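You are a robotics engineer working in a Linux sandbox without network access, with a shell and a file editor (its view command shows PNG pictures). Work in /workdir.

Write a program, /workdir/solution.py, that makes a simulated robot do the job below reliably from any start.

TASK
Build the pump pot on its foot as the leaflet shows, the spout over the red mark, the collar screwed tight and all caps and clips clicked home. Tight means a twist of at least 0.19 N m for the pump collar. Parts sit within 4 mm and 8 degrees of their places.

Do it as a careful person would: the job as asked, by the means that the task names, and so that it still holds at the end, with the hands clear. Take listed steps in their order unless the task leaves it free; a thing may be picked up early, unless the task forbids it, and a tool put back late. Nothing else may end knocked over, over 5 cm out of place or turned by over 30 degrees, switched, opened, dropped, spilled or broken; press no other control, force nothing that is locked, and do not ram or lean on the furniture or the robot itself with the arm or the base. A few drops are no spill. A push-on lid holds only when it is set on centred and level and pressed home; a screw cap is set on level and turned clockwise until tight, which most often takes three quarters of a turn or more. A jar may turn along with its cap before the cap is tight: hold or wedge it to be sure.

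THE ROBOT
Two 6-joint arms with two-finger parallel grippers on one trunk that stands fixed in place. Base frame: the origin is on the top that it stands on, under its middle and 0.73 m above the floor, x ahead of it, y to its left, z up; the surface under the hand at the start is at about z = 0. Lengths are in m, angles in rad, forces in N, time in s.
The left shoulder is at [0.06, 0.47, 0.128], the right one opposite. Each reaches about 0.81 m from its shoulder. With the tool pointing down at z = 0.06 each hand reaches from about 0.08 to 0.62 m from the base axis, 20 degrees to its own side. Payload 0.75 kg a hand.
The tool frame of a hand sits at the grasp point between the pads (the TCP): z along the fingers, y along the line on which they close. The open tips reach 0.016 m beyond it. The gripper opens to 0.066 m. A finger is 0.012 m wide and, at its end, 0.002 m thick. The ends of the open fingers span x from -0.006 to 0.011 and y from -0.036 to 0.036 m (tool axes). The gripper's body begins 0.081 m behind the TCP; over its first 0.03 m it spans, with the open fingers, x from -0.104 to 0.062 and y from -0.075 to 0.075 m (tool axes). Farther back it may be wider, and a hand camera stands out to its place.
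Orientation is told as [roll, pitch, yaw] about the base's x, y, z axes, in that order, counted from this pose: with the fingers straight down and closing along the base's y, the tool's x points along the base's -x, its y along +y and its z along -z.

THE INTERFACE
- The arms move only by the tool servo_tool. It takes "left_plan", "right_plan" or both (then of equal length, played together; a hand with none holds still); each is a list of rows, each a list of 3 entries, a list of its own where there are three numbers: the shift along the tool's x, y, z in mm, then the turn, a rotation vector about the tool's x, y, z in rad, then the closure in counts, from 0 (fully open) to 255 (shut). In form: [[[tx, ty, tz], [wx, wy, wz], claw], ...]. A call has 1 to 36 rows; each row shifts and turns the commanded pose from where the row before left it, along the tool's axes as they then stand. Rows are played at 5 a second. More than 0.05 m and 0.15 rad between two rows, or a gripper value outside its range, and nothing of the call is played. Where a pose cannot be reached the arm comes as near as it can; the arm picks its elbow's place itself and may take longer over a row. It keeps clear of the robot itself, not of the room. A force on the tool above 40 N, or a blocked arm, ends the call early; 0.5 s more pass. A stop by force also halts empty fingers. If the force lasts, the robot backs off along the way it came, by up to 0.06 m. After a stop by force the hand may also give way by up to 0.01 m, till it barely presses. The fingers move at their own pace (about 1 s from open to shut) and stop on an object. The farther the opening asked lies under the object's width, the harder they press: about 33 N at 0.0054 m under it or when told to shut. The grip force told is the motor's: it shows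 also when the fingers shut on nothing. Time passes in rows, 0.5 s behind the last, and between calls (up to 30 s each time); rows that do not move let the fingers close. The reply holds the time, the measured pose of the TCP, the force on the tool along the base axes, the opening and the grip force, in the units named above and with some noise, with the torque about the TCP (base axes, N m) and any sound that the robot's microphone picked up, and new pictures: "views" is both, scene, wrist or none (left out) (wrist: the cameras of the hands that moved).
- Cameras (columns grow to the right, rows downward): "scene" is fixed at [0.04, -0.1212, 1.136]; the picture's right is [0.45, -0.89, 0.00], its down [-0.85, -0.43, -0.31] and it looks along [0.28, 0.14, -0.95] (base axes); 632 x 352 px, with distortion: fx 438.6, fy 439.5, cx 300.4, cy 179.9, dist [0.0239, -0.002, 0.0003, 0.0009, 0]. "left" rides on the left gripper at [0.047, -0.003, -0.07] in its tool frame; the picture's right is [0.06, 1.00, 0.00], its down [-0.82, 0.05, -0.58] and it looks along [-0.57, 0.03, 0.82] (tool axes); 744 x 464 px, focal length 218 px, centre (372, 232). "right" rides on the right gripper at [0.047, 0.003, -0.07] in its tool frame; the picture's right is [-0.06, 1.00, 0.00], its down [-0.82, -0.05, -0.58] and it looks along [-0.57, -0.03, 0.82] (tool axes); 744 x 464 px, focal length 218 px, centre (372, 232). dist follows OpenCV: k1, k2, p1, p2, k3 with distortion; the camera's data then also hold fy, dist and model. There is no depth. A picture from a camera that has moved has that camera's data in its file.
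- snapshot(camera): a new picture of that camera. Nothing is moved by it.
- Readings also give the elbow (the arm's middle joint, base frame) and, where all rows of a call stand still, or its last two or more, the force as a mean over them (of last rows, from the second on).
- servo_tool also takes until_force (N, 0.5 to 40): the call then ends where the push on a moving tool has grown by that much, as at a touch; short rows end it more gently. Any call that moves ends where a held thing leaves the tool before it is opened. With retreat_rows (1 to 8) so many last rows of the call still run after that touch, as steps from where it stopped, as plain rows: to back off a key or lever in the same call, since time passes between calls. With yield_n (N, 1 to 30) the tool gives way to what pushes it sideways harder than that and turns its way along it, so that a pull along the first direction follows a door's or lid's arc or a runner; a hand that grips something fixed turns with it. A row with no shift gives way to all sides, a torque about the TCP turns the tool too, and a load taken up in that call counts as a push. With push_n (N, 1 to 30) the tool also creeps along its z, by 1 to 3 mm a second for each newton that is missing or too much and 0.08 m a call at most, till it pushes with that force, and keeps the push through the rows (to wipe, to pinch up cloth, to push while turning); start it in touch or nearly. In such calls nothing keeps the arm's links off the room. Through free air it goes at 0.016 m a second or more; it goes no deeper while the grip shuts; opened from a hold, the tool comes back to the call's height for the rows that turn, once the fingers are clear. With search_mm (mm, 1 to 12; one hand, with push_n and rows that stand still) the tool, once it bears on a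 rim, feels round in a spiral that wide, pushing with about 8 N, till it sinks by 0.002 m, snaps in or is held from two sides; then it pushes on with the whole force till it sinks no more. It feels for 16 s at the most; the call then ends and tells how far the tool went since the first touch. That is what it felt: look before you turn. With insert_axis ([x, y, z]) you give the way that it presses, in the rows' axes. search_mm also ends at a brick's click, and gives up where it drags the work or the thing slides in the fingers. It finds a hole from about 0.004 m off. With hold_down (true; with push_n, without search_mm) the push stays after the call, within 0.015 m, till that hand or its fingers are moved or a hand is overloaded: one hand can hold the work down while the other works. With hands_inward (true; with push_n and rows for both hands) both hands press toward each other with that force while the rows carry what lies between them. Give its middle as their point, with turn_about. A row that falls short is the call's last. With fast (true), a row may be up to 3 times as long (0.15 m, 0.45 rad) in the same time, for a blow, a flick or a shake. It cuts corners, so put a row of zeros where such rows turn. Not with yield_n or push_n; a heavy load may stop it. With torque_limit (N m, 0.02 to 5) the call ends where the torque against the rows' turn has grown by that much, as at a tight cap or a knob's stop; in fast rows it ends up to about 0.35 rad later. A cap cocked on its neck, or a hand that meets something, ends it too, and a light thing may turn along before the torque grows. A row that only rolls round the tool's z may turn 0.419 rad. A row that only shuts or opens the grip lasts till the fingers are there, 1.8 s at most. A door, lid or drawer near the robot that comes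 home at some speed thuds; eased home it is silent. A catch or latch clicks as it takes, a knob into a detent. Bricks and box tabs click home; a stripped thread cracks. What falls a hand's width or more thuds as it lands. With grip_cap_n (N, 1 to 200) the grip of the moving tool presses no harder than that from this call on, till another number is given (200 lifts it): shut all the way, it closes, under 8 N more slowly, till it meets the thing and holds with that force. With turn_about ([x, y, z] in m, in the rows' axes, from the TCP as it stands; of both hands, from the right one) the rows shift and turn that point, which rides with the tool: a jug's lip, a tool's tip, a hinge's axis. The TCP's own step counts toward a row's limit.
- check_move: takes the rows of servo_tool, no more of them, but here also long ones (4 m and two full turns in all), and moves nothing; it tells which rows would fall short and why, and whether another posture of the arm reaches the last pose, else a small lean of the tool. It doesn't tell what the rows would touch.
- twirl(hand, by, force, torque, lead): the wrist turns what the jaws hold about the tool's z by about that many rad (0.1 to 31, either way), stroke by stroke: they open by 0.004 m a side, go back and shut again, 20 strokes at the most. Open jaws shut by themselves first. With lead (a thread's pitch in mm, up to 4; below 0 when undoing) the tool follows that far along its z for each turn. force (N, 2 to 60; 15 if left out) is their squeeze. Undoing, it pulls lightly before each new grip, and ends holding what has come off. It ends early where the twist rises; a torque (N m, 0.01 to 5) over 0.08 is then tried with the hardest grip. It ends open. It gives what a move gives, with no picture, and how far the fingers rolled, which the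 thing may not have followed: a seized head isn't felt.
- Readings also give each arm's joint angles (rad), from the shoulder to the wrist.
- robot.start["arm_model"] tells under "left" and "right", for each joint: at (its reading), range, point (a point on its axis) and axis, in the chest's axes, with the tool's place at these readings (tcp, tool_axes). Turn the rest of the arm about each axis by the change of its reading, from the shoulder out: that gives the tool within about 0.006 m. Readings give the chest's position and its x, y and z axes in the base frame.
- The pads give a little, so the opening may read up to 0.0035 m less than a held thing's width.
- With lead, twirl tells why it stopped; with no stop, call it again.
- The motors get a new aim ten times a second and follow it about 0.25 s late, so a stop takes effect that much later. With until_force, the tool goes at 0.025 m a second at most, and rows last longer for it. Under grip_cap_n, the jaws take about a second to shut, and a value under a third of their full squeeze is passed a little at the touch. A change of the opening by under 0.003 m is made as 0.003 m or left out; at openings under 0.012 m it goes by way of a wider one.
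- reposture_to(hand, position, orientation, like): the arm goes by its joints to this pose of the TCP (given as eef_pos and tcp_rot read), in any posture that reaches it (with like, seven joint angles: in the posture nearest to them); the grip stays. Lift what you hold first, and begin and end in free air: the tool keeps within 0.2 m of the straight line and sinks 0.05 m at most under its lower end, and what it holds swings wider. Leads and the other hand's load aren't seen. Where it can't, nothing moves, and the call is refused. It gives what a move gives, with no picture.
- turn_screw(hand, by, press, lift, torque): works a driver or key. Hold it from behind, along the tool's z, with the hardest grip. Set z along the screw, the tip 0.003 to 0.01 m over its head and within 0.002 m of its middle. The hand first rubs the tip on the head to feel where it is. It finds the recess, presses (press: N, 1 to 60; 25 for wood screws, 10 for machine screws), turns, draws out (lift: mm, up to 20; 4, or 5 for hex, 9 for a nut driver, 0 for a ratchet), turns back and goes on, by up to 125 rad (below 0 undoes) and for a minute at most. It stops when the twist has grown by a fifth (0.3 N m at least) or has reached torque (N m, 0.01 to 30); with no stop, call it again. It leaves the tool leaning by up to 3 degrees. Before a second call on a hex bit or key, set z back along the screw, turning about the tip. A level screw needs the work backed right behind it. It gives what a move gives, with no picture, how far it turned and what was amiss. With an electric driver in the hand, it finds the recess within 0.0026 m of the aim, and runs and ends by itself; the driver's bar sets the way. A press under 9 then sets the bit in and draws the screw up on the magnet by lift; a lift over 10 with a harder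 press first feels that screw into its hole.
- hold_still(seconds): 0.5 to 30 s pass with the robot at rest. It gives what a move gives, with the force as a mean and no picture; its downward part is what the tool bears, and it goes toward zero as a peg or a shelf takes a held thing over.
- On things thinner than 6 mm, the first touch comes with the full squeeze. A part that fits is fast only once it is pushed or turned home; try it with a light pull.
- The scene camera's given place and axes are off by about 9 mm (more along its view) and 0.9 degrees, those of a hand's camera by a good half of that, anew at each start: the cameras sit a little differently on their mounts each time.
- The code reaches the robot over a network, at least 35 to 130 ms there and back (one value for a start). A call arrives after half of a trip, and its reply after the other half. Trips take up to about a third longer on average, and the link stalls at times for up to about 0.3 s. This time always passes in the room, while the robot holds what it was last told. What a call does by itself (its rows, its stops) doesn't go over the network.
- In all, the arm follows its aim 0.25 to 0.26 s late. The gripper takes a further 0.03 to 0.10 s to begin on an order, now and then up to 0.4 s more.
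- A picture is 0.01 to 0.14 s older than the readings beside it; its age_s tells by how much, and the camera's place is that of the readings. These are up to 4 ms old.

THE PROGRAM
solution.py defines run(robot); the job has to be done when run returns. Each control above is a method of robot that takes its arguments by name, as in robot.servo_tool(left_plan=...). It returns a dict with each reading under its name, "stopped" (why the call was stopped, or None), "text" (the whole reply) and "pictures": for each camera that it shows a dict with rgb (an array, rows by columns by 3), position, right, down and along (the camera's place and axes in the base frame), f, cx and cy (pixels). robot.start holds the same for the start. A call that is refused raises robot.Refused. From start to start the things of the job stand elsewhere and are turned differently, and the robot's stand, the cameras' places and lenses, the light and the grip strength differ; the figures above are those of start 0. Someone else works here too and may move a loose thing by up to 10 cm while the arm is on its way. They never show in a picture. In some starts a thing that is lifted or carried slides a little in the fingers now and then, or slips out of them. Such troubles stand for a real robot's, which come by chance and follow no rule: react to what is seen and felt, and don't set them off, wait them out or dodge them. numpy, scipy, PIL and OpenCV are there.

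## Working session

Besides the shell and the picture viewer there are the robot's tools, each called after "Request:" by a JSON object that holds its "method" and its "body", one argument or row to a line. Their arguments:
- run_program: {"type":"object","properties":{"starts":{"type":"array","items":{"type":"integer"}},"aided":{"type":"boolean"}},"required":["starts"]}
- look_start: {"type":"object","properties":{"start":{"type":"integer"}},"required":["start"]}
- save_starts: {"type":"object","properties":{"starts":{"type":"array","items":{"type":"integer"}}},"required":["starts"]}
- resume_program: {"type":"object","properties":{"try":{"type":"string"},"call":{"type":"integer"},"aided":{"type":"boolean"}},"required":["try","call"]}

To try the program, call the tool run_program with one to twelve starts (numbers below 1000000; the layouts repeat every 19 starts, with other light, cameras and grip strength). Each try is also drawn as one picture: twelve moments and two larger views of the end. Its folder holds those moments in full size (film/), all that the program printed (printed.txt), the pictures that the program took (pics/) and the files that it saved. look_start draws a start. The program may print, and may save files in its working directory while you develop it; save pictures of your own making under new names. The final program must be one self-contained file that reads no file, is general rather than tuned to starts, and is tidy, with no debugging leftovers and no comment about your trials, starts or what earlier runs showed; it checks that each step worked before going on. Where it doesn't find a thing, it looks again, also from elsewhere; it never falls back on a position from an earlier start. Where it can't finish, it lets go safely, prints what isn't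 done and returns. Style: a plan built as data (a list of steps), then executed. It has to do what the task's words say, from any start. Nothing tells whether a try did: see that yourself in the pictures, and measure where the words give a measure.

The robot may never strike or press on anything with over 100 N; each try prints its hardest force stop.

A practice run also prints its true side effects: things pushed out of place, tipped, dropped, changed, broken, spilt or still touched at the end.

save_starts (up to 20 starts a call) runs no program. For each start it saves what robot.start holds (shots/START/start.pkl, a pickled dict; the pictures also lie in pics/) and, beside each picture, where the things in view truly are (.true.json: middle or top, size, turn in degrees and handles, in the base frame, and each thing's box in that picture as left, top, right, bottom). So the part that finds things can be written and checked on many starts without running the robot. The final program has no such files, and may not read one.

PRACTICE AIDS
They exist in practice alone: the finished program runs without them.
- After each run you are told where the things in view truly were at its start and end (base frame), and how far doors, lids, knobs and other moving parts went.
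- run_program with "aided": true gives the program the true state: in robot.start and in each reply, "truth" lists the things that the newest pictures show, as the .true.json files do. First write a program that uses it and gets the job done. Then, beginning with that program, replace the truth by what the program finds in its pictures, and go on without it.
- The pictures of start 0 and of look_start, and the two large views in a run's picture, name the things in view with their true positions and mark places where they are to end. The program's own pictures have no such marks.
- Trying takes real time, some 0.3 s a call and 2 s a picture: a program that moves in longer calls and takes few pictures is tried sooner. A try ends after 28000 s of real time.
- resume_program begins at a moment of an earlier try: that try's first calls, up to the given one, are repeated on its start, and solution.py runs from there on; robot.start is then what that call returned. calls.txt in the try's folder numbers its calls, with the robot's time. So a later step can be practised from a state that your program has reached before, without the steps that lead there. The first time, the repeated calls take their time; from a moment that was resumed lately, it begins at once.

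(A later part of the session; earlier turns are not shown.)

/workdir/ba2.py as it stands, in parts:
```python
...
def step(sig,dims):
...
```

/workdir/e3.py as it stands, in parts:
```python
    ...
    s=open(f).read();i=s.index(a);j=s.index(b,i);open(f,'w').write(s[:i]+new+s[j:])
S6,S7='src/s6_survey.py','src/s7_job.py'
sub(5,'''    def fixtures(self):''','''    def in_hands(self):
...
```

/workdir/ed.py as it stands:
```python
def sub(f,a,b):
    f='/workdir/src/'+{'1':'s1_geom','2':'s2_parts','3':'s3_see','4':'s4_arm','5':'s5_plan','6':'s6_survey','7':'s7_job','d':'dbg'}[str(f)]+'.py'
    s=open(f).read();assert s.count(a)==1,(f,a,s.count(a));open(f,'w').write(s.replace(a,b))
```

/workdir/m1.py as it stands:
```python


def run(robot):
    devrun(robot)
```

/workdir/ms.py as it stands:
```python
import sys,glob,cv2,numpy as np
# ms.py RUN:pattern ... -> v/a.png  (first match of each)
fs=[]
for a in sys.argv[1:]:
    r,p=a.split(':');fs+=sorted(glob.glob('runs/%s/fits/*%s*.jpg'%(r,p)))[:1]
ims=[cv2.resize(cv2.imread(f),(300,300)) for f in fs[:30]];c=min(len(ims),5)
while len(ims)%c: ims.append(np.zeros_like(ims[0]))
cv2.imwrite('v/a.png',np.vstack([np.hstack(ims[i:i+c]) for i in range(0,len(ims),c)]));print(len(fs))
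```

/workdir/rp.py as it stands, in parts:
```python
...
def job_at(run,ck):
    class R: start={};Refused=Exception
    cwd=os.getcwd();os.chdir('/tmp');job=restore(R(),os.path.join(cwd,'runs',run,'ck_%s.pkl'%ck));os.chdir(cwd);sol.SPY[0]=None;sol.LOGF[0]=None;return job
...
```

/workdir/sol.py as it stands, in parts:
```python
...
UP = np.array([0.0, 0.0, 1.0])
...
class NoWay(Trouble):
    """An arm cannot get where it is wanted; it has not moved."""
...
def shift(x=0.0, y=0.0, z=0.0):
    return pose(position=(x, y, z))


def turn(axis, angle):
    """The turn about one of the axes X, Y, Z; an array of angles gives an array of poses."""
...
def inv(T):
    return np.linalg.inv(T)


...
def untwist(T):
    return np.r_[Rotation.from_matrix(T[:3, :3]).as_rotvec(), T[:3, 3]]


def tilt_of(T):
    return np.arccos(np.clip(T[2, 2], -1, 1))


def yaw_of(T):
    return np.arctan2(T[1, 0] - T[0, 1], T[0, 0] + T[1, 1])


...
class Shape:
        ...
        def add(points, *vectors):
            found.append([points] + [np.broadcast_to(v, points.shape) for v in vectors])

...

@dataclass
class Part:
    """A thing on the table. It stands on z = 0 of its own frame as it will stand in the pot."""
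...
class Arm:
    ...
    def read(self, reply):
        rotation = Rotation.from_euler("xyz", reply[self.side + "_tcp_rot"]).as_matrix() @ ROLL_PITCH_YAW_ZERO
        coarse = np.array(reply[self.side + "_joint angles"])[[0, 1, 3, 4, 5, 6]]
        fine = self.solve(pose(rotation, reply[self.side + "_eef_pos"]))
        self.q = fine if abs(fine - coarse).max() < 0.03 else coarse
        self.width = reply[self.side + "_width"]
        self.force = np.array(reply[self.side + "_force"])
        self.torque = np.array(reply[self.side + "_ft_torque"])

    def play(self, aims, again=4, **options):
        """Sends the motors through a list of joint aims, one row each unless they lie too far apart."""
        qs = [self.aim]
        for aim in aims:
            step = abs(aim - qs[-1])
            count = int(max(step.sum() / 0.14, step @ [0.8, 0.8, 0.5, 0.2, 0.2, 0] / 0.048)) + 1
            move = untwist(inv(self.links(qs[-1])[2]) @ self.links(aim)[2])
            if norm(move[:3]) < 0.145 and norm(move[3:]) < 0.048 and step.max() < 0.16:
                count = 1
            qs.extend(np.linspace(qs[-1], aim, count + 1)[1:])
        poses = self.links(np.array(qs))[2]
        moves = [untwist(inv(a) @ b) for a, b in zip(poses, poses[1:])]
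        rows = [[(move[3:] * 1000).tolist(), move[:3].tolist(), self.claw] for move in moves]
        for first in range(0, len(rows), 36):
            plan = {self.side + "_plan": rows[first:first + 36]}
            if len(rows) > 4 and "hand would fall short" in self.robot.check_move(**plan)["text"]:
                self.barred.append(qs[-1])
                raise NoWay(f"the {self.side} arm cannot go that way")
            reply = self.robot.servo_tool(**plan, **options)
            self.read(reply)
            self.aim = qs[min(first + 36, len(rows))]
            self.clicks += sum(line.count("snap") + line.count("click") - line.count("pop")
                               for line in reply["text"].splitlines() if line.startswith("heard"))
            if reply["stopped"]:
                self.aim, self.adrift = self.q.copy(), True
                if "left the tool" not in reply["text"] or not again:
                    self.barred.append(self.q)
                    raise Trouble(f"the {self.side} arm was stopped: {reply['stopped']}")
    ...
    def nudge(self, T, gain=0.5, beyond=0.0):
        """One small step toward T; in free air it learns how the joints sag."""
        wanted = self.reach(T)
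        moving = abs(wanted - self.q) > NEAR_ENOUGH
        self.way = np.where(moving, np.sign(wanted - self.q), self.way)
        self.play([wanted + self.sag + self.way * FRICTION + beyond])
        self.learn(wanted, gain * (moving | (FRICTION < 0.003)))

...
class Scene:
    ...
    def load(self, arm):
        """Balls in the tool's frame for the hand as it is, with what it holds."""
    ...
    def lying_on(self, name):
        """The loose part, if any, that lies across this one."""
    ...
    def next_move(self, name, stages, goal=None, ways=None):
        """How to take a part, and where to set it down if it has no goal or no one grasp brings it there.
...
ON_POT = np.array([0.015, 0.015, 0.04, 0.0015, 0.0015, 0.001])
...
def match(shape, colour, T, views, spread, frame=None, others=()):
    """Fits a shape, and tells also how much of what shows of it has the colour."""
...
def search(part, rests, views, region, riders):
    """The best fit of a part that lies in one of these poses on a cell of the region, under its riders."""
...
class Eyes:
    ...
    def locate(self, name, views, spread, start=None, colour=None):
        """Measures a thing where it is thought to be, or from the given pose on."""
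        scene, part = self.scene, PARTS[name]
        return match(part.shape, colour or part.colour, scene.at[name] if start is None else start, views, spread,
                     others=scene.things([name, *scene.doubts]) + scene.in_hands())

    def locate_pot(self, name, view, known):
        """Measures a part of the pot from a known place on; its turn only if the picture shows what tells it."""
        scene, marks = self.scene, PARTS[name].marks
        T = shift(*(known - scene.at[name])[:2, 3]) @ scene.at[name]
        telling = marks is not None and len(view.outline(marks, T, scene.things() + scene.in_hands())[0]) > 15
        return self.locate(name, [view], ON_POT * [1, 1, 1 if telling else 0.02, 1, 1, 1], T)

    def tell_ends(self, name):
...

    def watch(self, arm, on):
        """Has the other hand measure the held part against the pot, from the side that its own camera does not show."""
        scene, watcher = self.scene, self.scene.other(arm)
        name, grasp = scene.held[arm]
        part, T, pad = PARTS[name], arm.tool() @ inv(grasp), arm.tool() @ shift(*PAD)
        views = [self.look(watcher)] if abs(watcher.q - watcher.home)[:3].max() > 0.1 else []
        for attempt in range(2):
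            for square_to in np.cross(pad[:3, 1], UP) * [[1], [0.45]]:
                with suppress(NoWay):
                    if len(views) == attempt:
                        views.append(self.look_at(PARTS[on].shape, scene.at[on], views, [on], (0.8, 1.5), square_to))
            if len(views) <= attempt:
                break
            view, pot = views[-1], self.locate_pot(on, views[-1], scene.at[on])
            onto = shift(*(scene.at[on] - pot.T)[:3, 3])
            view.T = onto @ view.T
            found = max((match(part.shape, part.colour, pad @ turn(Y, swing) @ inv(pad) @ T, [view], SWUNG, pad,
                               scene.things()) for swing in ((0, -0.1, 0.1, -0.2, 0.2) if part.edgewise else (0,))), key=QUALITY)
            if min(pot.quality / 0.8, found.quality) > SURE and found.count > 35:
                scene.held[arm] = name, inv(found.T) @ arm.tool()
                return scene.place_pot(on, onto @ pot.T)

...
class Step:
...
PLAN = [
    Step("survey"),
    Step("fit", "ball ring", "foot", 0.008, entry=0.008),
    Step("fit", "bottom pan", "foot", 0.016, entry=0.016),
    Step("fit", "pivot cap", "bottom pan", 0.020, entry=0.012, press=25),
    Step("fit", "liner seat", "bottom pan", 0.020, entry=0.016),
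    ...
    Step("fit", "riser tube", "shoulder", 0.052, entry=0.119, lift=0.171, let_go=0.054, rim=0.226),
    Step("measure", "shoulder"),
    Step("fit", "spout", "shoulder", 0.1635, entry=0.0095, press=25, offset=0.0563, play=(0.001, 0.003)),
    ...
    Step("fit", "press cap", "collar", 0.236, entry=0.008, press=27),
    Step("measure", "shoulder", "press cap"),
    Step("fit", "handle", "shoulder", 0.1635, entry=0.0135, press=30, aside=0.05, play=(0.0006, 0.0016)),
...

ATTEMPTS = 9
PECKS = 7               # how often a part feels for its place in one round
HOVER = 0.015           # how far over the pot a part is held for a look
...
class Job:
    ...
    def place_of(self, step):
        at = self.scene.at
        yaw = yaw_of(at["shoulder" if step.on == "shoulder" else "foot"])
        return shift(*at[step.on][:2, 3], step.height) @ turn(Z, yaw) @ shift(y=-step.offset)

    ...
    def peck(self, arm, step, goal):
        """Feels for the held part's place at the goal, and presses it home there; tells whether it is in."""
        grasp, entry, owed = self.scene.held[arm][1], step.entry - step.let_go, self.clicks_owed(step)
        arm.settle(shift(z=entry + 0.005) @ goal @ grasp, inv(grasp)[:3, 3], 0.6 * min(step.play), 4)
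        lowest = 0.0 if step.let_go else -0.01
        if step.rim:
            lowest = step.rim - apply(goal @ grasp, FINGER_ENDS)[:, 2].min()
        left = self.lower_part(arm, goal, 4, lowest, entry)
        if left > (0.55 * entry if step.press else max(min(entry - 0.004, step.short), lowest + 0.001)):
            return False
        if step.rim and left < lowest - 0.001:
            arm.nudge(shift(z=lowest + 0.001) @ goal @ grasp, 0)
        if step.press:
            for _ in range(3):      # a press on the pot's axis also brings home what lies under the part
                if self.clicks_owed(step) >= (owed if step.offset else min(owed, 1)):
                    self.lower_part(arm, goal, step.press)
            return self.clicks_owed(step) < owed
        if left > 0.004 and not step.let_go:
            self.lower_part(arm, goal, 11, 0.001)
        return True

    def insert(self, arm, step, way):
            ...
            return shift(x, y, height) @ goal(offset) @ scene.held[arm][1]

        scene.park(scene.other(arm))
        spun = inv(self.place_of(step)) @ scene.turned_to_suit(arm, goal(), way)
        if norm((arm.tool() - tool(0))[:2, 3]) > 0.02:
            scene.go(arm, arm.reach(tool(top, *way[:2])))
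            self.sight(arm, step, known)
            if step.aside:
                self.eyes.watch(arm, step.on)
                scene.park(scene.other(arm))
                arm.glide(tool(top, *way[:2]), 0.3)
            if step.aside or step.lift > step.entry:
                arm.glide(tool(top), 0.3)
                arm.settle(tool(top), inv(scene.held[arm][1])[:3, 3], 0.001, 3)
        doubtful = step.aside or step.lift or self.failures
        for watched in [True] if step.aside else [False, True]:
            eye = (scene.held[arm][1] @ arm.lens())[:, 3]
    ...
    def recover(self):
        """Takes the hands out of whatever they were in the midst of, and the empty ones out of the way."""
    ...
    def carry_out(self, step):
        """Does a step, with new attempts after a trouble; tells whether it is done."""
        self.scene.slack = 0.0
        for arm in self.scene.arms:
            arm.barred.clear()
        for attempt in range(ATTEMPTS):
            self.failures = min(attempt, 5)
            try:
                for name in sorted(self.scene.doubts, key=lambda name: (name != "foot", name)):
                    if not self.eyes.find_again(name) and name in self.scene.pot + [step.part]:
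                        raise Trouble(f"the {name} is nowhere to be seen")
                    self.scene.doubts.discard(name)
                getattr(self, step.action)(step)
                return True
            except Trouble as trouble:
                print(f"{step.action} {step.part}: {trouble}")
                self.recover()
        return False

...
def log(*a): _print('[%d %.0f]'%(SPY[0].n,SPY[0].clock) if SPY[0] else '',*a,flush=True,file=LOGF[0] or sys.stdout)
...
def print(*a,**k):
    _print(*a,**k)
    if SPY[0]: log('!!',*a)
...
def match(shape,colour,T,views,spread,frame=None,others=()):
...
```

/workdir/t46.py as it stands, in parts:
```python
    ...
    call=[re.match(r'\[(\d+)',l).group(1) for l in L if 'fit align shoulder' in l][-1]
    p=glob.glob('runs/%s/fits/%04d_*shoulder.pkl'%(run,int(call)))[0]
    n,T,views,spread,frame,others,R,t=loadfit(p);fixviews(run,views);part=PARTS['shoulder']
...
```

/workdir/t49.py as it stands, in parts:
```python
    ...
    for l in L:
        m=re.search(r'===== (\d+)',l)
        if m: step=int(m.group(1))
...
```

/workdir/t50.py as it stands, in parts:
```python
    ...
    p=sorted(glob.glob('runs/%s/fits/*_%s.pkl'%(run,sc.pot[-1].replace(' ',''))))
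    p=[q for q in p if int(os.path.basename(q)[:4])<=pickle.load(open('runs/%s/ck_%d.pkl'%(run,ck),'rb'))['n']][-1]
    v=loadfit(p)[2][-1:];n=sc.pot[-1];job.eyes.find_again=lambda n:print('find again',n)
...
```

```bash
cd /workdir; awk '/===== 21/{f=1} /===== 22/{f=0} f' runs/040_start77/log.txt | grep  'fit handle hand\|lower \|fit shoulder\|settle' | cut -c1-200 | awk '/fit handle hand/{n++; if(n%5!=1) next} {print}' | sed 's/moved//; s/fit //' | head -64; python ms.py '040_start77:1344_*shoulder' '040_start77:1344_*handle' '040_start77:1339_*shoulder' '040_start77:1339_*handle'
```

```text
[1311 1588] settle [-0.3  0.1  1. ] 0.9°
[1316 1592] settle [ 0.  -0.2  0.6] 0.3°
[1330 1621] shoulder  m0.57 c0.66 n332  [-1.2  0.6 -0.3]° [-0.4 -1.8  0.1]mm mid [323.1  66.  181.8] tilt 1.0 true [319.  68. 181.] 0 -82.0
[1330 1621] handle hand m0.67 c0.81 n331  [-0.3 -0.5  0.2]° [-0.4  0.7 -1.7]mm mid [274.8  59.6 259.1] tilt 0.7 true [270.  59. 259.] 1 -81.0
[1337 1637] settle [-0.8  0.2 -0.3] 0.2°
[1344 1648] shoulder  m0.61 c0.68 n355  [-0.7  0.3  0.1]° [-0.4 -1.  -0.4]mm mid [323.   66.5 181.4] tilt 0.5 true [319.  68. 181.] 0 -82.0
[1344 1648] handle hand m0.68 c0.91 n329  [-0.1 -0.1  0.2]° [0.4 0.5 1.2]mm mid [324.6  67.3 248.2] tilt 0.1 true [320.  67. 249.] 1 -81.0
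[1348 1651] settle [-0.3  0.5  2.6] 0.2°
[1364 1664] lower 4 [ 1.5 -0.5  8.3] F [ 1.3 -0.5 15.9]
[1370 1669] shoulder  m0.58 c0.66 n349  [-0.7  0.4  1.2]° [-0.4 -0.8 -0.4]mm mid [323.   66.6 181.3] tilt 0.6 true [319.  68. 181.] 0 -82.0
[1370 1669] handle hand m0.68 c0.86 n315  [-0.1 -2.4  0.3]° [-0.1  0.8  0.5]mm mid [326.2  65.2 247.6] tilt 2.1 true [323.  65. 248.] 2 -80.0
[1374 1673] settle [-0.8  0.5 -1.8] 0.4°
[1381 1678] lower 4 [ 0.7 -1.1 10.9] F [ 2.1 -0.9 11.1]
[1384 1681] shoulder  m0.60 c0.67 n353  [-0.7  0.2 -0. ]° [-0.2 -1.1 -0.2]mm mid [323.3  66.2 181.6] tilt 0.4 true [320.  68. 181.] 0 -82.0
[1384 1681] handle hand m0.71 c0.89 n385  [-0.2 -0.2  0.1]° [0.1 0.4 0.1]mm mid [323.9  67.9 247.9] tilt 0.2 true [320.  68. 248.] 1 -79.0
[1387 1684] settle [-0.2 -0.3 -0.3] 0.2°
[1394 1690] lower 4 [-1.   0.5 11.6] F [-0.4 -1.9  7.7]
[1397 1692] shoulder  m0.60 c0.68 n358  [-0.6  0.2 -0.2]° [-0.4 -0.8 -0.2]mm mid [323.1  66.5 181.5] tilt 0.4 true [320.  68. 181.] 0 -82.0
[1397 1692] handle hand m0.70 c0.91 n339  [-0.1  0.1  0.1]° [0.1 0.2 0.2]mm mid [323.1  69.8 247.1] tilt 0.2 true [319.  69. 247.] 1 -79.0
[1401 1696] settle [ 0.2 -2.1 -0.5] 0.4°
[1405 1699] lower 4 [-1.  -0.6 11.6] F [ 3.4 -6.4  6.8]
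[1411 1704] shoulder  m0.60 c0.67 n359  [-0.7  0.2  1.2]° [-0.5 -0.5 -0.2]mm mid [323.   66.4 181.5] tilt 0.4 true [320.  68. 181.] 0 -82.0
[1411 1704] handle hand m0.68 c0.88 n324  [-0.2  0.1  0.2]° [-0.2  0.6  0.3]mm mid [323.8  67.1 248.1] tilt 0.2 true [320.  67. 248.] 1 -81.0
[1415 1708] settle [0.8 0.5 0.2] 0.2°
[1424 1715] lower 4 [ 0.1 -0.6 10.6] F [ 1.  -0.2 12.3]
[1427 1718] shoulder  m0.59 c0.69 n362  [-0.6  0.3 -0.3]° [-0.7 -0.5 -0.1]mm mid [322.8  66.3 181.6] tilt 0.5 true [320.  68. 181.] 0 -82.0
[1427 1718] handle hand m0.68 c0.88 n325  [-0.2 -0.6  0.2]° [ 0.3  0.5 -0.1]mm mid [323.3  67.4 248.6] tilt 0.9 true [319.  68. 249.] 2 -80.0
[1430 1721] settle [0.1 0.2 0.1] 0.2°
[1437 1726] lower 4 [-0.3 -1.7 10.9] F [ 0.9 -0.1  7. ]
[1440 1729] shoulder  m0.60 c0.68 n365  [-0.7  0.2  0.2]° [-0.7 -0.7  0.1]mm mid [322.9  66.2 181.8] tilt 0.4 true [319.  68. 181.] 0 -82.0
[1440 1729] handle hand m0.69 c0.90 n323  [-0.1 -0.4  0.1]° [ 0.2  0.2 -0.1]mm mid [324.5  68.6 249.2] tilt 0.5 true [320.  69. 250.] 1 -80.0
[1444 1732] settle [ 1.  -1.   0.3] 0.3°
[1451 1738] lower 4 [ 0.9 -0.8 11. ] F [ 2.4 -3.1 12.4]
[1483 1815] shoulder  m0.55 c0.59 n329  [-1.   0.9 -0.8]° [ 0.2 -0.7 -0.6]mm mid [323.7  66.  181.1] tilt 1.1 true [319.  68. 181.] 0 -82.0
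[1483 1815] handle hand m0.69 c0.89 n421  [-0.2 -0.5  0.2]° [1.6 0.6 3.7]mm mid [271.1  54.8 253.3] tilt 0.7 true [267.  55. 252.] 1 -81.0
[1488 1826] settle [-0.5 -0.4  1. ] 0.2°
[1497 1843] shoulder  m0.57 c0.66 n401  [-0.6  0.3 -2.1]° [-0.6 -0.9  0. ]mm mid [323.   66.  181.7] tilt 0.5 true [319.  68. 181.] 0 -82.0
[1497 1843] handle hand m0.66 c0.93 n395  [-0.2 -0.1  0.1]° [0.4 0.6 1.6]mm mid [325.3  66.2 247.8] tilt 0.4 true [320.  66. 248.] 1 -81.0
[1501 1847] settle [ 1.3 -1.8  0.6] 0.2°
[1509 1853] lower 4 [ 0.3 -0.4  9.8] F [ 1.8 -1.7  9. ]
[1515 1859] shoulder  m0.59 c0.62 n392  [-0.5  0.3  0.1]° [-0.7 -1.5  0.3]mm mid [323.   66.1 182. ] tilt 0.6 true [320.  68. 181.] 0 -82.0
[1515 1859] handle hand m0.57 c0.87 n402  [-0.1  1.9 -0. ]° [-0.3 -0.   1.8]mm mid [324.3  69.4 247.1] tilt 1.9 true [321.  70. 248.] 2 -80.0
[1516 1860] settle [ 0.1 -0.4 -0.1] 0.2°
[1524 1867] lower 4 [-0.5 -0.3 10.6] F [ 4.7 -5.4  8. ]
[1527 1869] shoulder  m0.56 c0.63 n394  [-0.6  0.3 -0.1]° [-0.9 -1.7  0.2]mm mid [322.8  65.9 181.9] tilt 0.5 true [320.  68. 181.] 0 -82.0
[1527 1869] handle hand m0.56 c0.82 n395  [-0.1  0.1 -0. ]° [-0.2  0.  -0.1]mm mid [323.3  69.6 249.2] tilt 0.3 true [320.  70. 250.] 2 -81.0
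[1528 1871] settle [-0.2  0.2  0.5] 0.1°
[1535 1876] lower 4 [-0.  -1.3 10.8] F [ 0.4 -0.5  6.8]
[1538 1879] shoulder  m0.57 c0.65 n388  [-0.5  0.3  1.8]° [-0.5 -1.9  0.1]mm mid [323.2  65.8 181.8] tilt 0.5 true [320.  68. 181.] 0 -82.0
[1538 1879] handle hand m0.58 c0.90 n398  [-0.2 -0.2  0.1]° [ 1.1  0.6 -0.1]mm mid [323.3  70.  249.3] tilt 0.5 true [319.  70. 250.] 2 -81.0
[1542 1882] settle [-0.6  0.3 -1. ] 0.3°
[1548 1887] lower 4 [ 0.  -0.6 10.4] F [ 4.6 -5.5  6.9]
[1554 1893] shoulder  m0.56 c0.66 n400  [-0.4  0.3 -0.5]° [-0.8 -1.5  0.3]mm mid [322.7  65.6 182. ] tilt 0.5 true [320.  68. 181.] 0 -82.0
[1554 1893] handle hand m0.57 c0.90 n394  [-0.1 -0.2  0. ]° [-0.9  0.4  0.5]mm mid [325.4  67.  249.3] tilt 0.5 true [322.  68. 250.] 2 -81.0
[1558 1897] settle [ 0.5 -0.5  1.3] 0.2°
[1565 1902] lower 4 [-0.5 -1.1 10.5] F [ 4.4 -5.6  6.9]
[1568 1905] shoulder  m0.57 c0.65 n390  [-0.6  0.3  0.5]° [-0.8 -1.3  0.2]mm mid [322.7  65.7 181.9] tilt 0.5 true [320.  68. 181.] 0 -82.0
[1568 1905] handle hand m0.60 c0.90 n390  [-0.2  0.1  0.1]° [ 0.   0.5 -0. ]mm mid [323.8  67.2 249.2] tilt 0.3 true [320.  68. 250.] 2 -82.0
[1572 1909] settle [ 0.3 -0.7  0.3] 0.2°
[1586 1919] lower 4 [ 1.2 -0.4  0.1] F [ 4.4 -2.8 17.7]
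[1594 1925] lower 30 [ 0.7  0.8 -1.2] F [ 1.9 -1.9 26.1]
4
```

View /workdir/v/a.png

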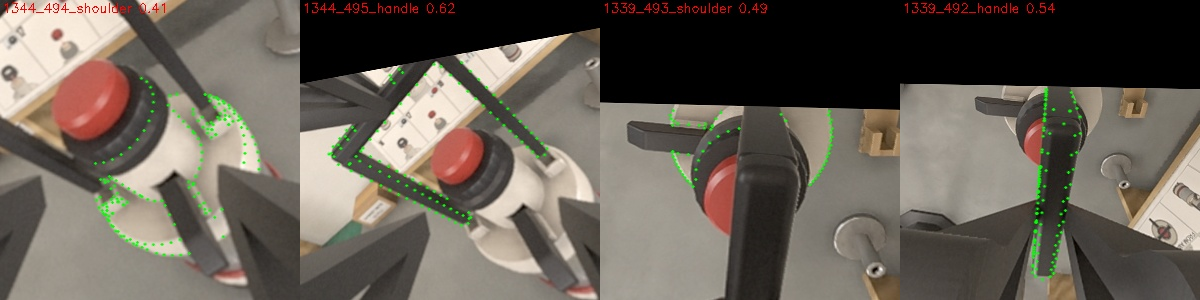

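```bash
cd /workdir; export OMP_NUM_THREADS=1; cat > t64.py <<'E'
from rp import *
import re,sys
for run in sorted(sum((glob.glob('runs/%s'%r) for r in sys.argv[1:]),[])):
    L=open(run+'/log.txt').read()
    if '===== 21' not in L: continue
    L=L[L.index('===== 21'):].split('===== 22')[0].split('\n');print(run)
    seen=set()
    for l in L:
        m=re.match(r'\[(\d+) \d+\] fit (sight )?handle hand',l)
        if 'lower 4' in l: print('      ',l.split('] ',1)[1][:40])
        if not m or m[1] in seen: continue
        seen.add(m[1]);c=int(m[1])
        H=[pickle.load(open(p,'rb')) for p in sorted(glob.glob(run+'/fits/%04d_*handle.pkl'%c))][0]
        S=[pickle.load(open(p,'rb')) for p in sorted(glob.glob(run+'/fits/%04d_*shoulder.pkl'%c))]
        if not S or not H[7] or not S[0][7]: continue
        S=S[0];w=lambda a:(a+90)%180-90;rel=untwist(inv(H[4])@H[6]);R=(inv(H[4])@H[6])[:3,:3]
        print(c,'own  ' if m[2] else 'watch','handle yaw err %.1f'%w(np.degrees(yaw_of(H[6]))-H[7]['yaw']),'shoulder err %.1f'%w(np.degrees(yaw_of(S[6]))-S[7]['yaw']),'true diff %.0f'%w(H[7]['yaw']-S[7]['yaw']),'tilt',H[7]['tilt'],' in hand: y.x %.1f y.z %.1f'%(np.degrees(R[1,0]*np.sign(R[1,1])),np.degrees(R[1,2])))
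E
python t64.py '040_*' | head -120
```

```text
runs/040_start77
1325 own   handle yaw err 0.1 shoulder err 0.7 true diff 1 tilt 1  in hand: y.x -0.2 y.z 0.5
1330 watch handle yaw err 0.1 shoulder err 0.3 true diff 1 tilt 1  in hand: y.x -0.2 y.z 0.1
1339 own   handle yaw err 0.6 shoulder err 1.7 true diff 0 tilt 0  in hand: y.x 0.0 y.z 0.9
1344 watch handle yaw err 0.4 shoulder err 1.8 true diff 1 tilt 1  in hand: y.x -0.1 y.z 0.7
       lower 4 [ 1.5 -0.5  8.3] F [ 1.3 -0.5 15
1367 own   handle yaw err 0.1 shoulder err 1.5 true diff 2 tilt 2  in hand: y.x 0.2 y.z 1.0
1370 watch handle yaw err -0.3 shoulder err 2.7 true diff 2 tilt 2  in hand: y.x -0.1 y.z 0.7
       lower 4 [ 0.7 -1.1 10.9] F [ 2.1 -0.9 11
1384 watch handle yaw err -0.0 shoulder err 2.7 true diff 3 tilt 1  in hand: y.x -0.1 y.z 0.5
       lower 4 [-1.   0.5 11.6] F [-0.4 -1.9  7
1397 watch handle yaw err -0.4 shoulder err 2.5 true diff 3 tilt 1  in hand: y.x -0.1 y.z 0.4
       lower 4 [-1.  -0.6 11.6] F [ 3.4 -6.4  6
1408 own   handle yaw err 0.3 shoulder err 1.2 true diff 2 tilt 1  in hand: y.x -0.0 y.z 1.0
1411 watch handle yaw err 0.2 shoulder err 2.4 true diff 1 tilt 1  in hand: y.x -0.2 y.z 0.8
       lower 4 [ 0.1 -0.6 10.6] F [ 1.  -0.2 12
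1427 watch handle yaw err -0.0 shoulder err 2.1 true diff 2 tilt 2  in hand: y.x -0.3 y.z 0.5
       lower 4 [-0.3 -1.7 10.9] F [ 0.9 -0.1  7
1440 watch handle yaw err -0.1 shoulder err 2.3 true diff 2 tilt 1  in hand: y.x -0.4 y.z 0.4
       lower 4 [ 0.9 -0.8 11. ] F [ 2.4 -3.1 12
1480 own   handle yaw err 0.2 shoulder err 0.9 true diff 1 tilt 1  in hand: y.x -0.2 y.z 0.6
1483 watch handle yaw err 0.0 shoulder err 0.1 true diff 1 tilt 1  in hand: y.x -0.3 y.z 0.3
1490 own   handle yaw err -0.1 shoulder err 1.0 true diff 1 tilt 1  in hand: y.x 0.3 y.z 0.8
1497 watch handle yaw err -0.1 shoulder err -1.0 true diff 1 tilt 1  in hand: y.x 0.2 y.z 0.6
       lower 4 [ 0.3 -0.4  9.8] F [ 1.8 -1.7  9
1512 own   handle yaw err 0.0 shoulder err 1.3 true diff -2 tilt 2  in hand: y.x -0.2 y.z 1.0
1515 watch handle yaw err -0.7 shoulder err 1.4 true diff 2 tilt 2  in hand: y.x -0.2 y.z 0.9
       lower 4 [-0.5 -0.3 10.6] F [ 4.7 -5.4  8
1527 watch handle yaw err 0.2 shoulder err 1.3 true diff 1 tilt 2  in hand: y.x -0.2 y.z 0.8
       lower 4 [-0.  -1.3 10.8] F [ 0.4 -0.5  6
1538 watch handle yaw err -0.2 shoulder err 3.1 true diff 1 tilt 2  in hand: y.x -0.2 y.z 0.6
       lower 4 [ 0.  -0.6 10.4] F [ 4.6 -5.5  6
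1551 own   handle yaw err 0.5 shoulder err 1.2 true diff 3 tilt 1  in hand: y.x 0.2 y.z 1.5
1554 watch handle yaw err 0.5 shoulder err 0.8 true diff 1 tilt 2  in hand: y.x 0.2 y.z 1.4
       lower 4 [-0.5 -1.1 10.5] F [ 4.4 -5.6  6
1568 watch handle yaw err 0.6 shoulder err 1.3 true diff 0 tilt 2  in hand: y.x 0.2 y.z 1.2
       lower 4 [ 1.2 -0.4  0.1] F [ 4.4 -2.8 17
runs/040_start79
       lower 4 [ 0.1 -0.6  9.7] F [ 4.3 -3.1 12
       lower 4 [-0.3 -0.2  1. ] F [ 5.9 -6.1  6
runs/040_start82
       lower 4 [ 0.1 -0.7  2.6] F [ 5.6 -4.8  6
runs/040_start83
       lower 4 [-0.2 -0.6  1.6] F [ 4.2 -2.4  7
runs/040_start85
       lower 4 [ 1.2 -0.9 11.4] F [ 4.2 -5.2  7
       lower 4 [-0.1  0.4 10.7] F [ 0.8  0.4 13
       lower 4 [-0.5  0.7  1.3] F [ 0.9 -1.4 11
runs/040_start87
       lower 4 [ 1.9 -2.1  2.7] F [ 2.6 -1.8 10
runs/040_start89
       lower 4 [1.9 1.4 0.2] F [ 0.8  0.  10.2]
runs/040_start91
       lower 4 [0.  0.3 3.1] F [ 1.5 -1.5 10.4]
runs/040_start92
       lower 4 [-0.6  1.2  1.1] F [ 2.2 -6.7  6
runs/040_start93
       lower 4 [-0.2 -0.   0.6] F [ 3.6 -5.2 14
```

```bash
cd /workdir; export OMP_NUM_THREADS=1; cat > t65.py <<'E'
from rp import *
import re,sys
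w=lambda a:(a+90)%180-90
for run in sorted(sum((glob.glob('runs/%s'%r) for r in sys.argv[1:]),[])):
    T=open(run+'/log.txt').read()
    for name in ('fit spout','fit handle'):
        m=re.search(r'===== (\d+) '+name,T)
        if not m: continue
        k=int(m[1]);L=T[m.start():].split('===== %d'%(k+1))[0].split('\n');out=[]
        K=pickle.load(open(run+'/ck_%d.pkl'%(k-1),'rb'))['at']['shoulder'];y0=np.degrees(yaw_of(K));tr=None
        for l in L:
            m=re.match(r'\[(\d+) \d+\] fit (sight )?shoulder  m',l)
            if 'lower 4' in l: out.append('|')
            if not m: continue
            S=pickle.load(open(sorted(glob.glob(run+'/fits/%04d_*shoulder.pkl'%int(m[1])))[-1],'rb'))
            if S[7] and tr is None: tr=S[7]['yaw'];out.append('<%.1f>'%w(y0-tr))
            out.append('%s%.1f'%('o' if m[2] else 'w',w(np.degrees(yaw_of(S[6]))-y0))+('(%.0f)'%w(S[7]['yaw']-y0) if S[7] else ''))
        print(run[5:].replace('_start','/'),name[4:],*out[:22])
E
python t65.py '040_*' '039_*'
```

```text
039/57 spout <0.5> o-0.2(-1) |
039/57 handle <1.2> o-0.9(-1) o0.1(-1) w-0.3(-1) |
039/59 spout <0.7> o-0.4(-1) |
039/59 handle <0.1> o-0.3(-0) o-0.2(-0) w-0.7(-0) |
039/61 spout <0.8> o-0.7(-1) |
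039/61 handle <0.5> o0.0(-1) o0.0(-1) w-0.7(-1) | o0.0(0) w-0.2(0) | w-0.8(0) | w-0.9(0) | o0.0(0) w-0.2(0) | w-0.3(0) |
039/62 spout <0.5> o-0.7(-1) |
039/62 handle <1.6> o0.0(-2)
039/63 spout <-0.5> o0.8(0) |
039/63 handle <0.0> o-0.9(-0) o-0.9(-5) w-0.8(-11) | o-0.9(-12) w-2.2(-12) | w-2.4(-11) | w-1.3(-11) | o-0.9(-11) w-1.5(-11) | w-3.0(-12) | w-3.6(-12) | o-0.6(-12) w-2.6(-12) |
039/64 spout <5.3> o2.1(-5) | o1.3(-5) | | | o1.3(-5) | | | o1.3(-5) | | | o0.7(-6) | | | o0.7(-6) | |
039/66 spout <1.2> o-0.6(-1) | o-0.4(-0) |
039/67 spout <-0.6> o0.4(1) |
039/67 handle <-0.6> o-2.6(1) o-0.9(-0) w-1.6(-0) |
039/69 spout <0.0> o1.8(-0) | o0.3(-0) |
039/69 handle <0.5> o0.7(-1) o-1.3(-1) w-1.7(-1) | o-1.3(-2) w-2.2(-2) |
039/71 spout <0.3> o-0.3(-0) |
039/71 handle <1.1> o-0.0(-1) o-0.0(-1) w-0.3(-2) |
039/74 spout <1.0> o-0.7(-1) | o-1.2(-1) | o-1.2(-1) | | o-1.4(-2) | o-1.9(-2) | | o-1.8(-2) |
040/77 spout <-0.1> o0.1(0) |
040/77 handle <0.7> o-0.0(-1) w-0.3(-1) o1.1(-1) w1.2(-1) | o0.9(-1) w2.1(-1) | w2.0(-1) | w1.8(-1) | o0.6(-1) w1.7(-1) | w1.4(-1) | w1.6(-1) | o0.3(-1) w-0.5(-1)
040/79 spout <-0.6> o0.3(1) | o-0.4(1) | |
040/79 handle <-0.1> o0.0(0) w-0.7(0) o-0.7(0) w0.3(0) | o0.3(-1) w-0.8(-1) |
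040/82 spout <-0.8> o-0.0(1) | o0.4(1) |
040/82 handle <0.1> o-0.0(-0) w-0.8(-0) o-0.4(-0) w-0.4(-0) |
040/83 spout <0.2> o-0.0(-0) |
040/83 handle <0.1> o0.1(-0) w-0.8(-0) o-0.8(-0) w-0.8(-0) |
040/85 spout <-0.2> o0.3(0) | o0.2(1) |
040/85 handle <-0.4> o1.0(0) w-0.1(0) o0.5(0) w2.1(0) | o0.6(0) w2.0(0) | w-0.7(0) |
040/87 spout <-0.2> o-0.1(0) |
040/87 handle <-0.1> o-0.0(0) w-0.1(0) o-0.1(0) w-0.6(0) |
040/89 spout <0.7> o-0.5(-1) o-1.7(-1) | o-0.7(-1) | | |
040/89 handle <-0.2> o-0.0(0) w-0.0(0) o-0.0(0) w-0.1(0) |
040/91 spout <0.1> o0.6(-0) | o1.3(-0) o0.9(-0) | o0.9(3) o2.7(3) | o2.7(2) o1.9(2) | o1.9(2) | | | o1.9(2) o1.2(2) | o1.2(1) o2.4(2) o2.4(4)
040/91 handle <-0.4> o-0.0(0) w0.4(0) o0.4(0) w-0.3(0) |
040/92 spout <0.8> o0.2(-1) |
040/92 handle <1.3> o0.0(-1) w-1.1(-1) o-1.1(-1) w-1.6(-1) |
040/93 spout <-0.3> o0.0(0) | o0.0(0) |
040/93 handle <1.0> o0.0(-1) w-0.1(-1) o-0.1(-1) w-1.6(-1) |
```

```bash
cd /workdir; export OMP_NUM_THREADS=1; cat > e62.py <<'E'
from ed import sub
sub(7,'''        if step.rim and left < lowest - 0.001:
            arm.nudge(shift(z=lowest + 0.001) @ goal @ grasp, 0)''','''        if step.rim and left < lowest - 0.0013:
            arm.nudge(shift(z=lowest + 0.0003) @ goal @ grasp, 0)''')
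sub(7,'@dataclass\nclass Step','@dataclass(eq=False)\nclass Step')
sub(7,'Step("measure", "shoulder", "press cap")','Step("measure", "shoulder")')
sub(7,'ATTEMPTS = 9\n','ATTEMPTS = 9            # at one step\nPATIENCE = 3300         # the time after which a step that has failed is not begun anew\n')
sub(7,'''            except Trouble as trouble:
                print(f"{step.action} {step.part}: {trouble}")
                self.recover()
''','''            except (Trouble, ValueError, LookupError) as trouble:       # also where too little shows to reckon with
                print(f"{step.action} {step.part}: {trouble}")
                self.recover()
            if max(arm.clock for arm in self.scene.arms) > PATIENCE:
                break
''')
sub(4,'''        self.width = reply[self.side + "_width"]
''','''        self.clock, self.width = reply["clock"], reply[self.side + "_width"]
''')
sub(4,'''    def play(self, aims, again=4, **options):''','''    def send(self, rows, **options):
        """Has the robot play rows, unless it foresees that they would fall short; gives its reply."""
        plan = {self.side + "_plan": rows}
        with suppress(self.robot.Refused):
            if len(rows) < 5 or "hand would fall short" not in self.robot.check_move(**plan)["text"]:
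                return self.robot.servo_tool(**plan, **options)
        return None

    def play(self, aims, again=4, **options):''')
sub(4,'''            plan = {self.side + "_plan": rows[first:first + 36]}
            if len(rows) > 4 and "hand would fall short" in self.robot.check_move(**plan)["text"]:
                self.barred.append(qs[-1])
                raise NoWay(f"the {self.side} arm cannot go that way")
            reply = self.robot.servo_tool(**plan, **options)
''','''            reply = self.send(rows[first:first + 36], **options)
            if reply is None:
                self.barred.append(qs[-1])
                raise NoWay(f"the {self.side} arm cannot go that way")
''')
sub(6,'''        """Measures a part of the pot from a known place on; its turn only if the picture shows what tells it."""
''','''        """Measures a part of the pot from a known pose on; its turn only if the picture shows what tells it."""
''')
sub(6,'''        return self.locate(name, [view], ON_POT * [1, 1, 1 if telling else 0.02, 1, 1, 1], T)
''','''        found = self.locate(name, [view], ON_POT * [1, 1, 1 if telling else 0.02, 1, 1, 1], T)
        turned = yaw_of(inv(known) @ found.T) * telling
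        found.T = found.T @ turn(Z, -0.5 * turned / (1 + (turned / 0.045) ** 2))     # a slight turn may be the picture's
        return found
''')
sub(6,'def watch(self, arm, on):','def watch(self, arm, on, known):')
sub(6,'''self.locate_pot(on, views[-1], scene.at[on])''','''self.locate_pot(on, views[-1], known)''')
s=open('src/s7_job.py').read();assert s.count('self.eyes.watch(arm, step.on)')==2
open('src/s7_job.py','w').write(s.replace('self.eyes.watch(arm, step.on)','self.eyes.watch(arm, step.on, known)'))
E
python e62.py; cat src/s[0-9]*.py src/dbg.py > sol.py; cat > t66.py <<'E'
from rp import *
for run in ('040_start84','040_start79','040_start87','040_start92','040_start89'):
    job=job_at(run,8);sc=job.scene;step=PLAN[5];n='glass liner'
    for a in (0,2,4):
        T0=job.place_of(step)@shift(z=.002);M=shift(z=.06);sc.at[n]=T0@M@turn(Z,a)@turn(X,.12)@inv(M)
        if n in sc.pot: sc.pot.remove(n)
        goal=job.place_of(step);ways={arm:UP*(step.entry+HOVER) for arm in sc.arms};sc.slack=0
        try: h,stop=sc.next_move(n,[],goal,ways);print(run,h.arm.side,'%.1f'%h.cost,'pitch %.0f'%np.degrees(np.pi-tilt_of(h.grasp)),stop is None,sc.lying_on(n))
        except Trouble as e: print(e)
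E
python t66.py; cat kin.py | head -70
```

```text
040_start84 right 1.4 pitch 15 True None
040_start84 right 1.6 pitch 30 True None
040_start84 right 1.5 pitch 30 True None
040_start79 left 1.3 pitch 15 True None
040_start79 left 1.4 pitch 15 True None
040_start79 left 1.3 pitch 15 True None
040_start87 right 1.3 pitch 15 True None
040_start87 right 1.4 pitch 15 True None
040_start87 right 1.6 pitch 30 True None
040_start92 left 1.3 pitch 15 True None
040_start92 left 1.3 pitch 15 True None
040_start92 right 1.4 pitch 15 True None
040_start89 right 1.2 pitch 0 True None
040_start89 right 1.2 pitch 15 True None
040_start89 right 1.3 pitch 15 True None
from sv import *
import sol,types
ST=dict(t=0,gap=9,turned=0)
def play(s,aims,*a_,**k):
    sc=JOB[0].scene;qs=np.array([a-s.sag-s.way*FRICTION if a is not s.aim else s.q for a in aims])
    ST['t']+=.65+.2*len(aims)
    if len(aims)>8 and ST.get('go'): ST['gap']=min(ST['gap'],sc.clearance(s,qs,sc.load(s)).min())
    if not ST.get('hold'): s.q=qs[-1]
    s.aim=aims[-1];s.width=max(FULL_OPEN*(1-s.claw/255),ST.get('w',{}).get(s,0));return {}
Arm.play=play;Arm.give=lambda *a:0*a[0].q
_jaws=Arm.jaws
def jaws(s,w,*a):
    if ST.get('screw') and w==0: ST['turned']+=1;s.torque=np.array([0,0,0.]);w=.058
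    ST['w']={};_jaws(s,w if w>0 else ST.get('tw',.012));ST['t']+=1
Arm.jaws=jaws
_nudge=Arm.nudge
def nudge(s,T,*a):
    _nudge(s,T,*a)
    if ST.get('screw'): s.torque=-s.tool()[:3,2]*(ST['turned']>10)*.7
Arm.nudge=nudge
_go=Scene.go
def go(s,arm,q):
    ST['go']=1
    try: _go(s,arm,q)
    finally: ST['go']=0
Scene.go=go
Eyes.look=lambda s,arm:types.SimpleNamespace(arm=arm,T=arm.tool()@arm.lens(),tool=arm.tool(),q=arm.q)
Eyes.review=lambda *a:None
def locate(s,name,views,spread,start=None,colour=None):
    T=s.scene.at[name] if start is None else start
    if ST.get('align') and name=='shoulder': ST['align']=0;T=T@turn(Z,.1)
    return Fit(T,1,500,1)
Eyes.locate=locate;Eyes.measure_hold=lambda s,v:1.
Eyes.locate_pot=lambda s,name,view,known:Fit(s.scene.at[name],1,500,1)
sol.match=lambda shape,colour,T,*a,**k:Fit(T,1,500,1)
sol.right_way_round=lambda part,T,*a:T
_la=Eyes.look_at
def la(s,shape,T,*a,**k):
    try: v=_la(s,shape,T,*a,**k)
    except NoWay: ST['mv'].append('NO VIEW');raise
    d=v.T[:3,3]-apply(T,shape.middle);ST['mv'].append('%s d%.0f s%.0f'%(v.arm.side[0],norm(d)*1e3,np.degrees(np.arccos(unit(d)[2]))));return v
Eyes.look_at=la
def lower(s,arm,T,*a):
    arm.nudge(T);arm.clicks+=a[1]>=9;ST['t']+=8;return 0
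Job.lower=lower
_take=Job.take
def take(s,name,hold):
    ST['tw']=hold.width;_take(s,name,hold);ST['tw']=.012;hold.arm.width=hold.width;ST['w']={hold.arm:hold.width};ST['mv'].append('%s%s %.1f p%.0f'%('' if name==ST['name'] else name+' ',hold.arm.side[0],hold.cost,np.degrees(np.pi-tilt_of(hold.grasp))))
Job.take=take
_bf=Job.bring_fingers
def bf(s,arm,on,end,*a):
    ST['mv'].append('%s lean %.2f q %s'%(arm.side[0],np.pi-tilt_of(end),arm.joints(end).round(1).tolist()));return _bf(s,arm,on,end,*a)
Job.bring_fingers=bf
from t9 import AX
def tell_ends(s,name):
    T=s.scene.at[name];V=[]
    for k in range(2): V.append(s.look_at(PARTS[name].shape,T,V,[name],(0,1.5),T[:3,2]))
    if not s.__dict__.get('told') and n in AX and np.cos(np.arctan2(T[1,2],T[0,2])-np.radians(AX[n]))<0: s.scene.at[name]=T@end_for_end(130)[0]
    s.told=1
Eyes.tell_ends=tell_ends
def tell_sides(s,name):
    V=[]
    for _ in range(2): V.append(s.look_at(PARTS[name].shape,s.scene.at[name],V,[name],(.5,1.3)))
Eyes.tell_sides=tell_sides
sol.log=lambda *a:None
JOB=[0]
for n in map(int,sys.argv[1:]):
    job,V,tr=loadscene(n);JOB[0]=job;ST.update(t=0,turned=0);del V
    for k,step in list(enumerate(PLAN))[1:]:
        ST.update(gap=9,mv=[],name=step.part,screw=step.action=='screw',align=step.action=='align');t0=time.time()
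```

```bash
cd /workdir; export OMP_NUM_THREADS=1; sed -i 's/job,V,tr=loadscene(n);JOB\[0\]=job;/job,V,tr=loadscene(n);JOB[0]=job;[setattr(a,"clock",0) for a in job.scene.arms];/' kin.py; time python kin.py 8 2>&1 | cut -c1-150 | tail -26; python - <<'E'
import pickle,glob
d=pickle.load(open(sorted(glob.glob('shots/*/start.pkl'))[0],'rb'));print(d['clock'])
E
grep -h -m3 -A3 'reposture' runs/03[569]_*/calls.txt runs/040*/calls.txt | head -5 | cut -c1-200; python -m pyflakes sol.py 2>/dev/null | head; ./mk m1.py; cp -r src src_bak9; df -h /workdir | tail -1
```

```text
8 1 ball ring    OK  f0 ['l 1.9 p15'] gap 8 t37 cpu 0.6
8 2 bottom pan   OK  f0 ['l 1.3 p0'] gap 16 t74 cpu 0.7
8 3 pivot cap    OK  f0 ['r 1.3 p15'] gap 15 t123 cpu 0.8
8 4 liner seat   OK  f0 ['l 1.5 p15'] gap 15 t162 cpu 0.6
8 5 glass liner  OK  f0 ['l 1.6 p30'] gap 20 t197 cpu 0.6
8 6 steel jacket OK  f0 ['l d239 s62', 'l d241 s13', 'l 1.9 p38', 'r 2.0 p30'] gap 23 t297 cpu 9.3
8 7 steel jacket OK  f0 ['l lean 1.19 q [0.6, 0.4, 1.7, 1.4, 1.1, 1.2]', 'r lean 1.19 q [0.6, 0.4, 1.7, 1.3, 1.2, 1.1]'] gap 29 t345 cpu 0.6
8 8 trim band    OK  f0 ['l 1.8 p15'] gap 16 t393 cpu 0.4
8 9 neck seal    OK  f0 ['r 1.8 p15'] gap 17 t438 cpu 0.8
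8 10 shoulder     OK  f0 ['r 2.4 p30'] gap 18 t492 cpu 0.9
8 11 riser tube   OK  f0 ['r 5.1 p90', 'l 2.5 p45'] gap 3 t590 cpu 8.0
8 12 shoulder     OK  f0 ['r d218 s45', 'r d214 s59'] gap 30 t599 cpu 1.3
8 13 spout        OK  f0 ['r d188 s50', 'r d191 s70', 'r 1.4 p90', 'r d195 s22', 'l d179 s46', 'r 3.6 p52', 'l d177 s22', 'r d190 s56', 'r 1.3 p12'] g
8 14 bellows      OK  f0 ['r 2.0 p30'] gap 10 t819 cpu 1.1
8 15 spring       OK  f0 ['r 1.6 p30'] gap 16 t862 cpu 0.6
8 16 push plate   OK  f0 ['r 1.6 p30'] gap 15 t903 cpu 1.0
8 17 collar       OK  f0 ['r 2.2 p30'] gap 17 t950 cpu 0.6
8 18 collar       OK  f0 [] gap 30 t1151 cpu 1.0
8 19 press cap    OK  f0 ['r 2.2 p30'] gap 15 t1206 cpu 0.6
8 20 shoulder     OK  f0 ['r d223 s39', 'l d220 s49'] gap 30 t1213 cpu 1.4
8 21 handle       OK  f0 ['r 4.1 p50', 'l d225 s98', 'l d222 s100'] gap 13 t1300 cpu 2.3
8 22 handle       OK  f0 ['r d179 s40', 'r d227 s57', 'r d206 s64', 'r d184 s47', 'r d209 s27', 'r d177 s71'] gap 25 t1355 cpu 5.5
0.0
1083 1482.7 s reposture_to
1084 1483.0 s check_move
1085 1491.1 s servo_tool
1086 1491.2 s check_move
--
/dev/vda        252G   14G   68G  17% /
real	0m47.867s
user	0m47.633s
sys	0m0.105s
```

```bash
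cd /workdir; rm -f STOP; (setsid nohup sh -c 'sleep 5100; touch /workdir/STOP' >/dev/null 2>&1 &)
```

```text
(no output)
```

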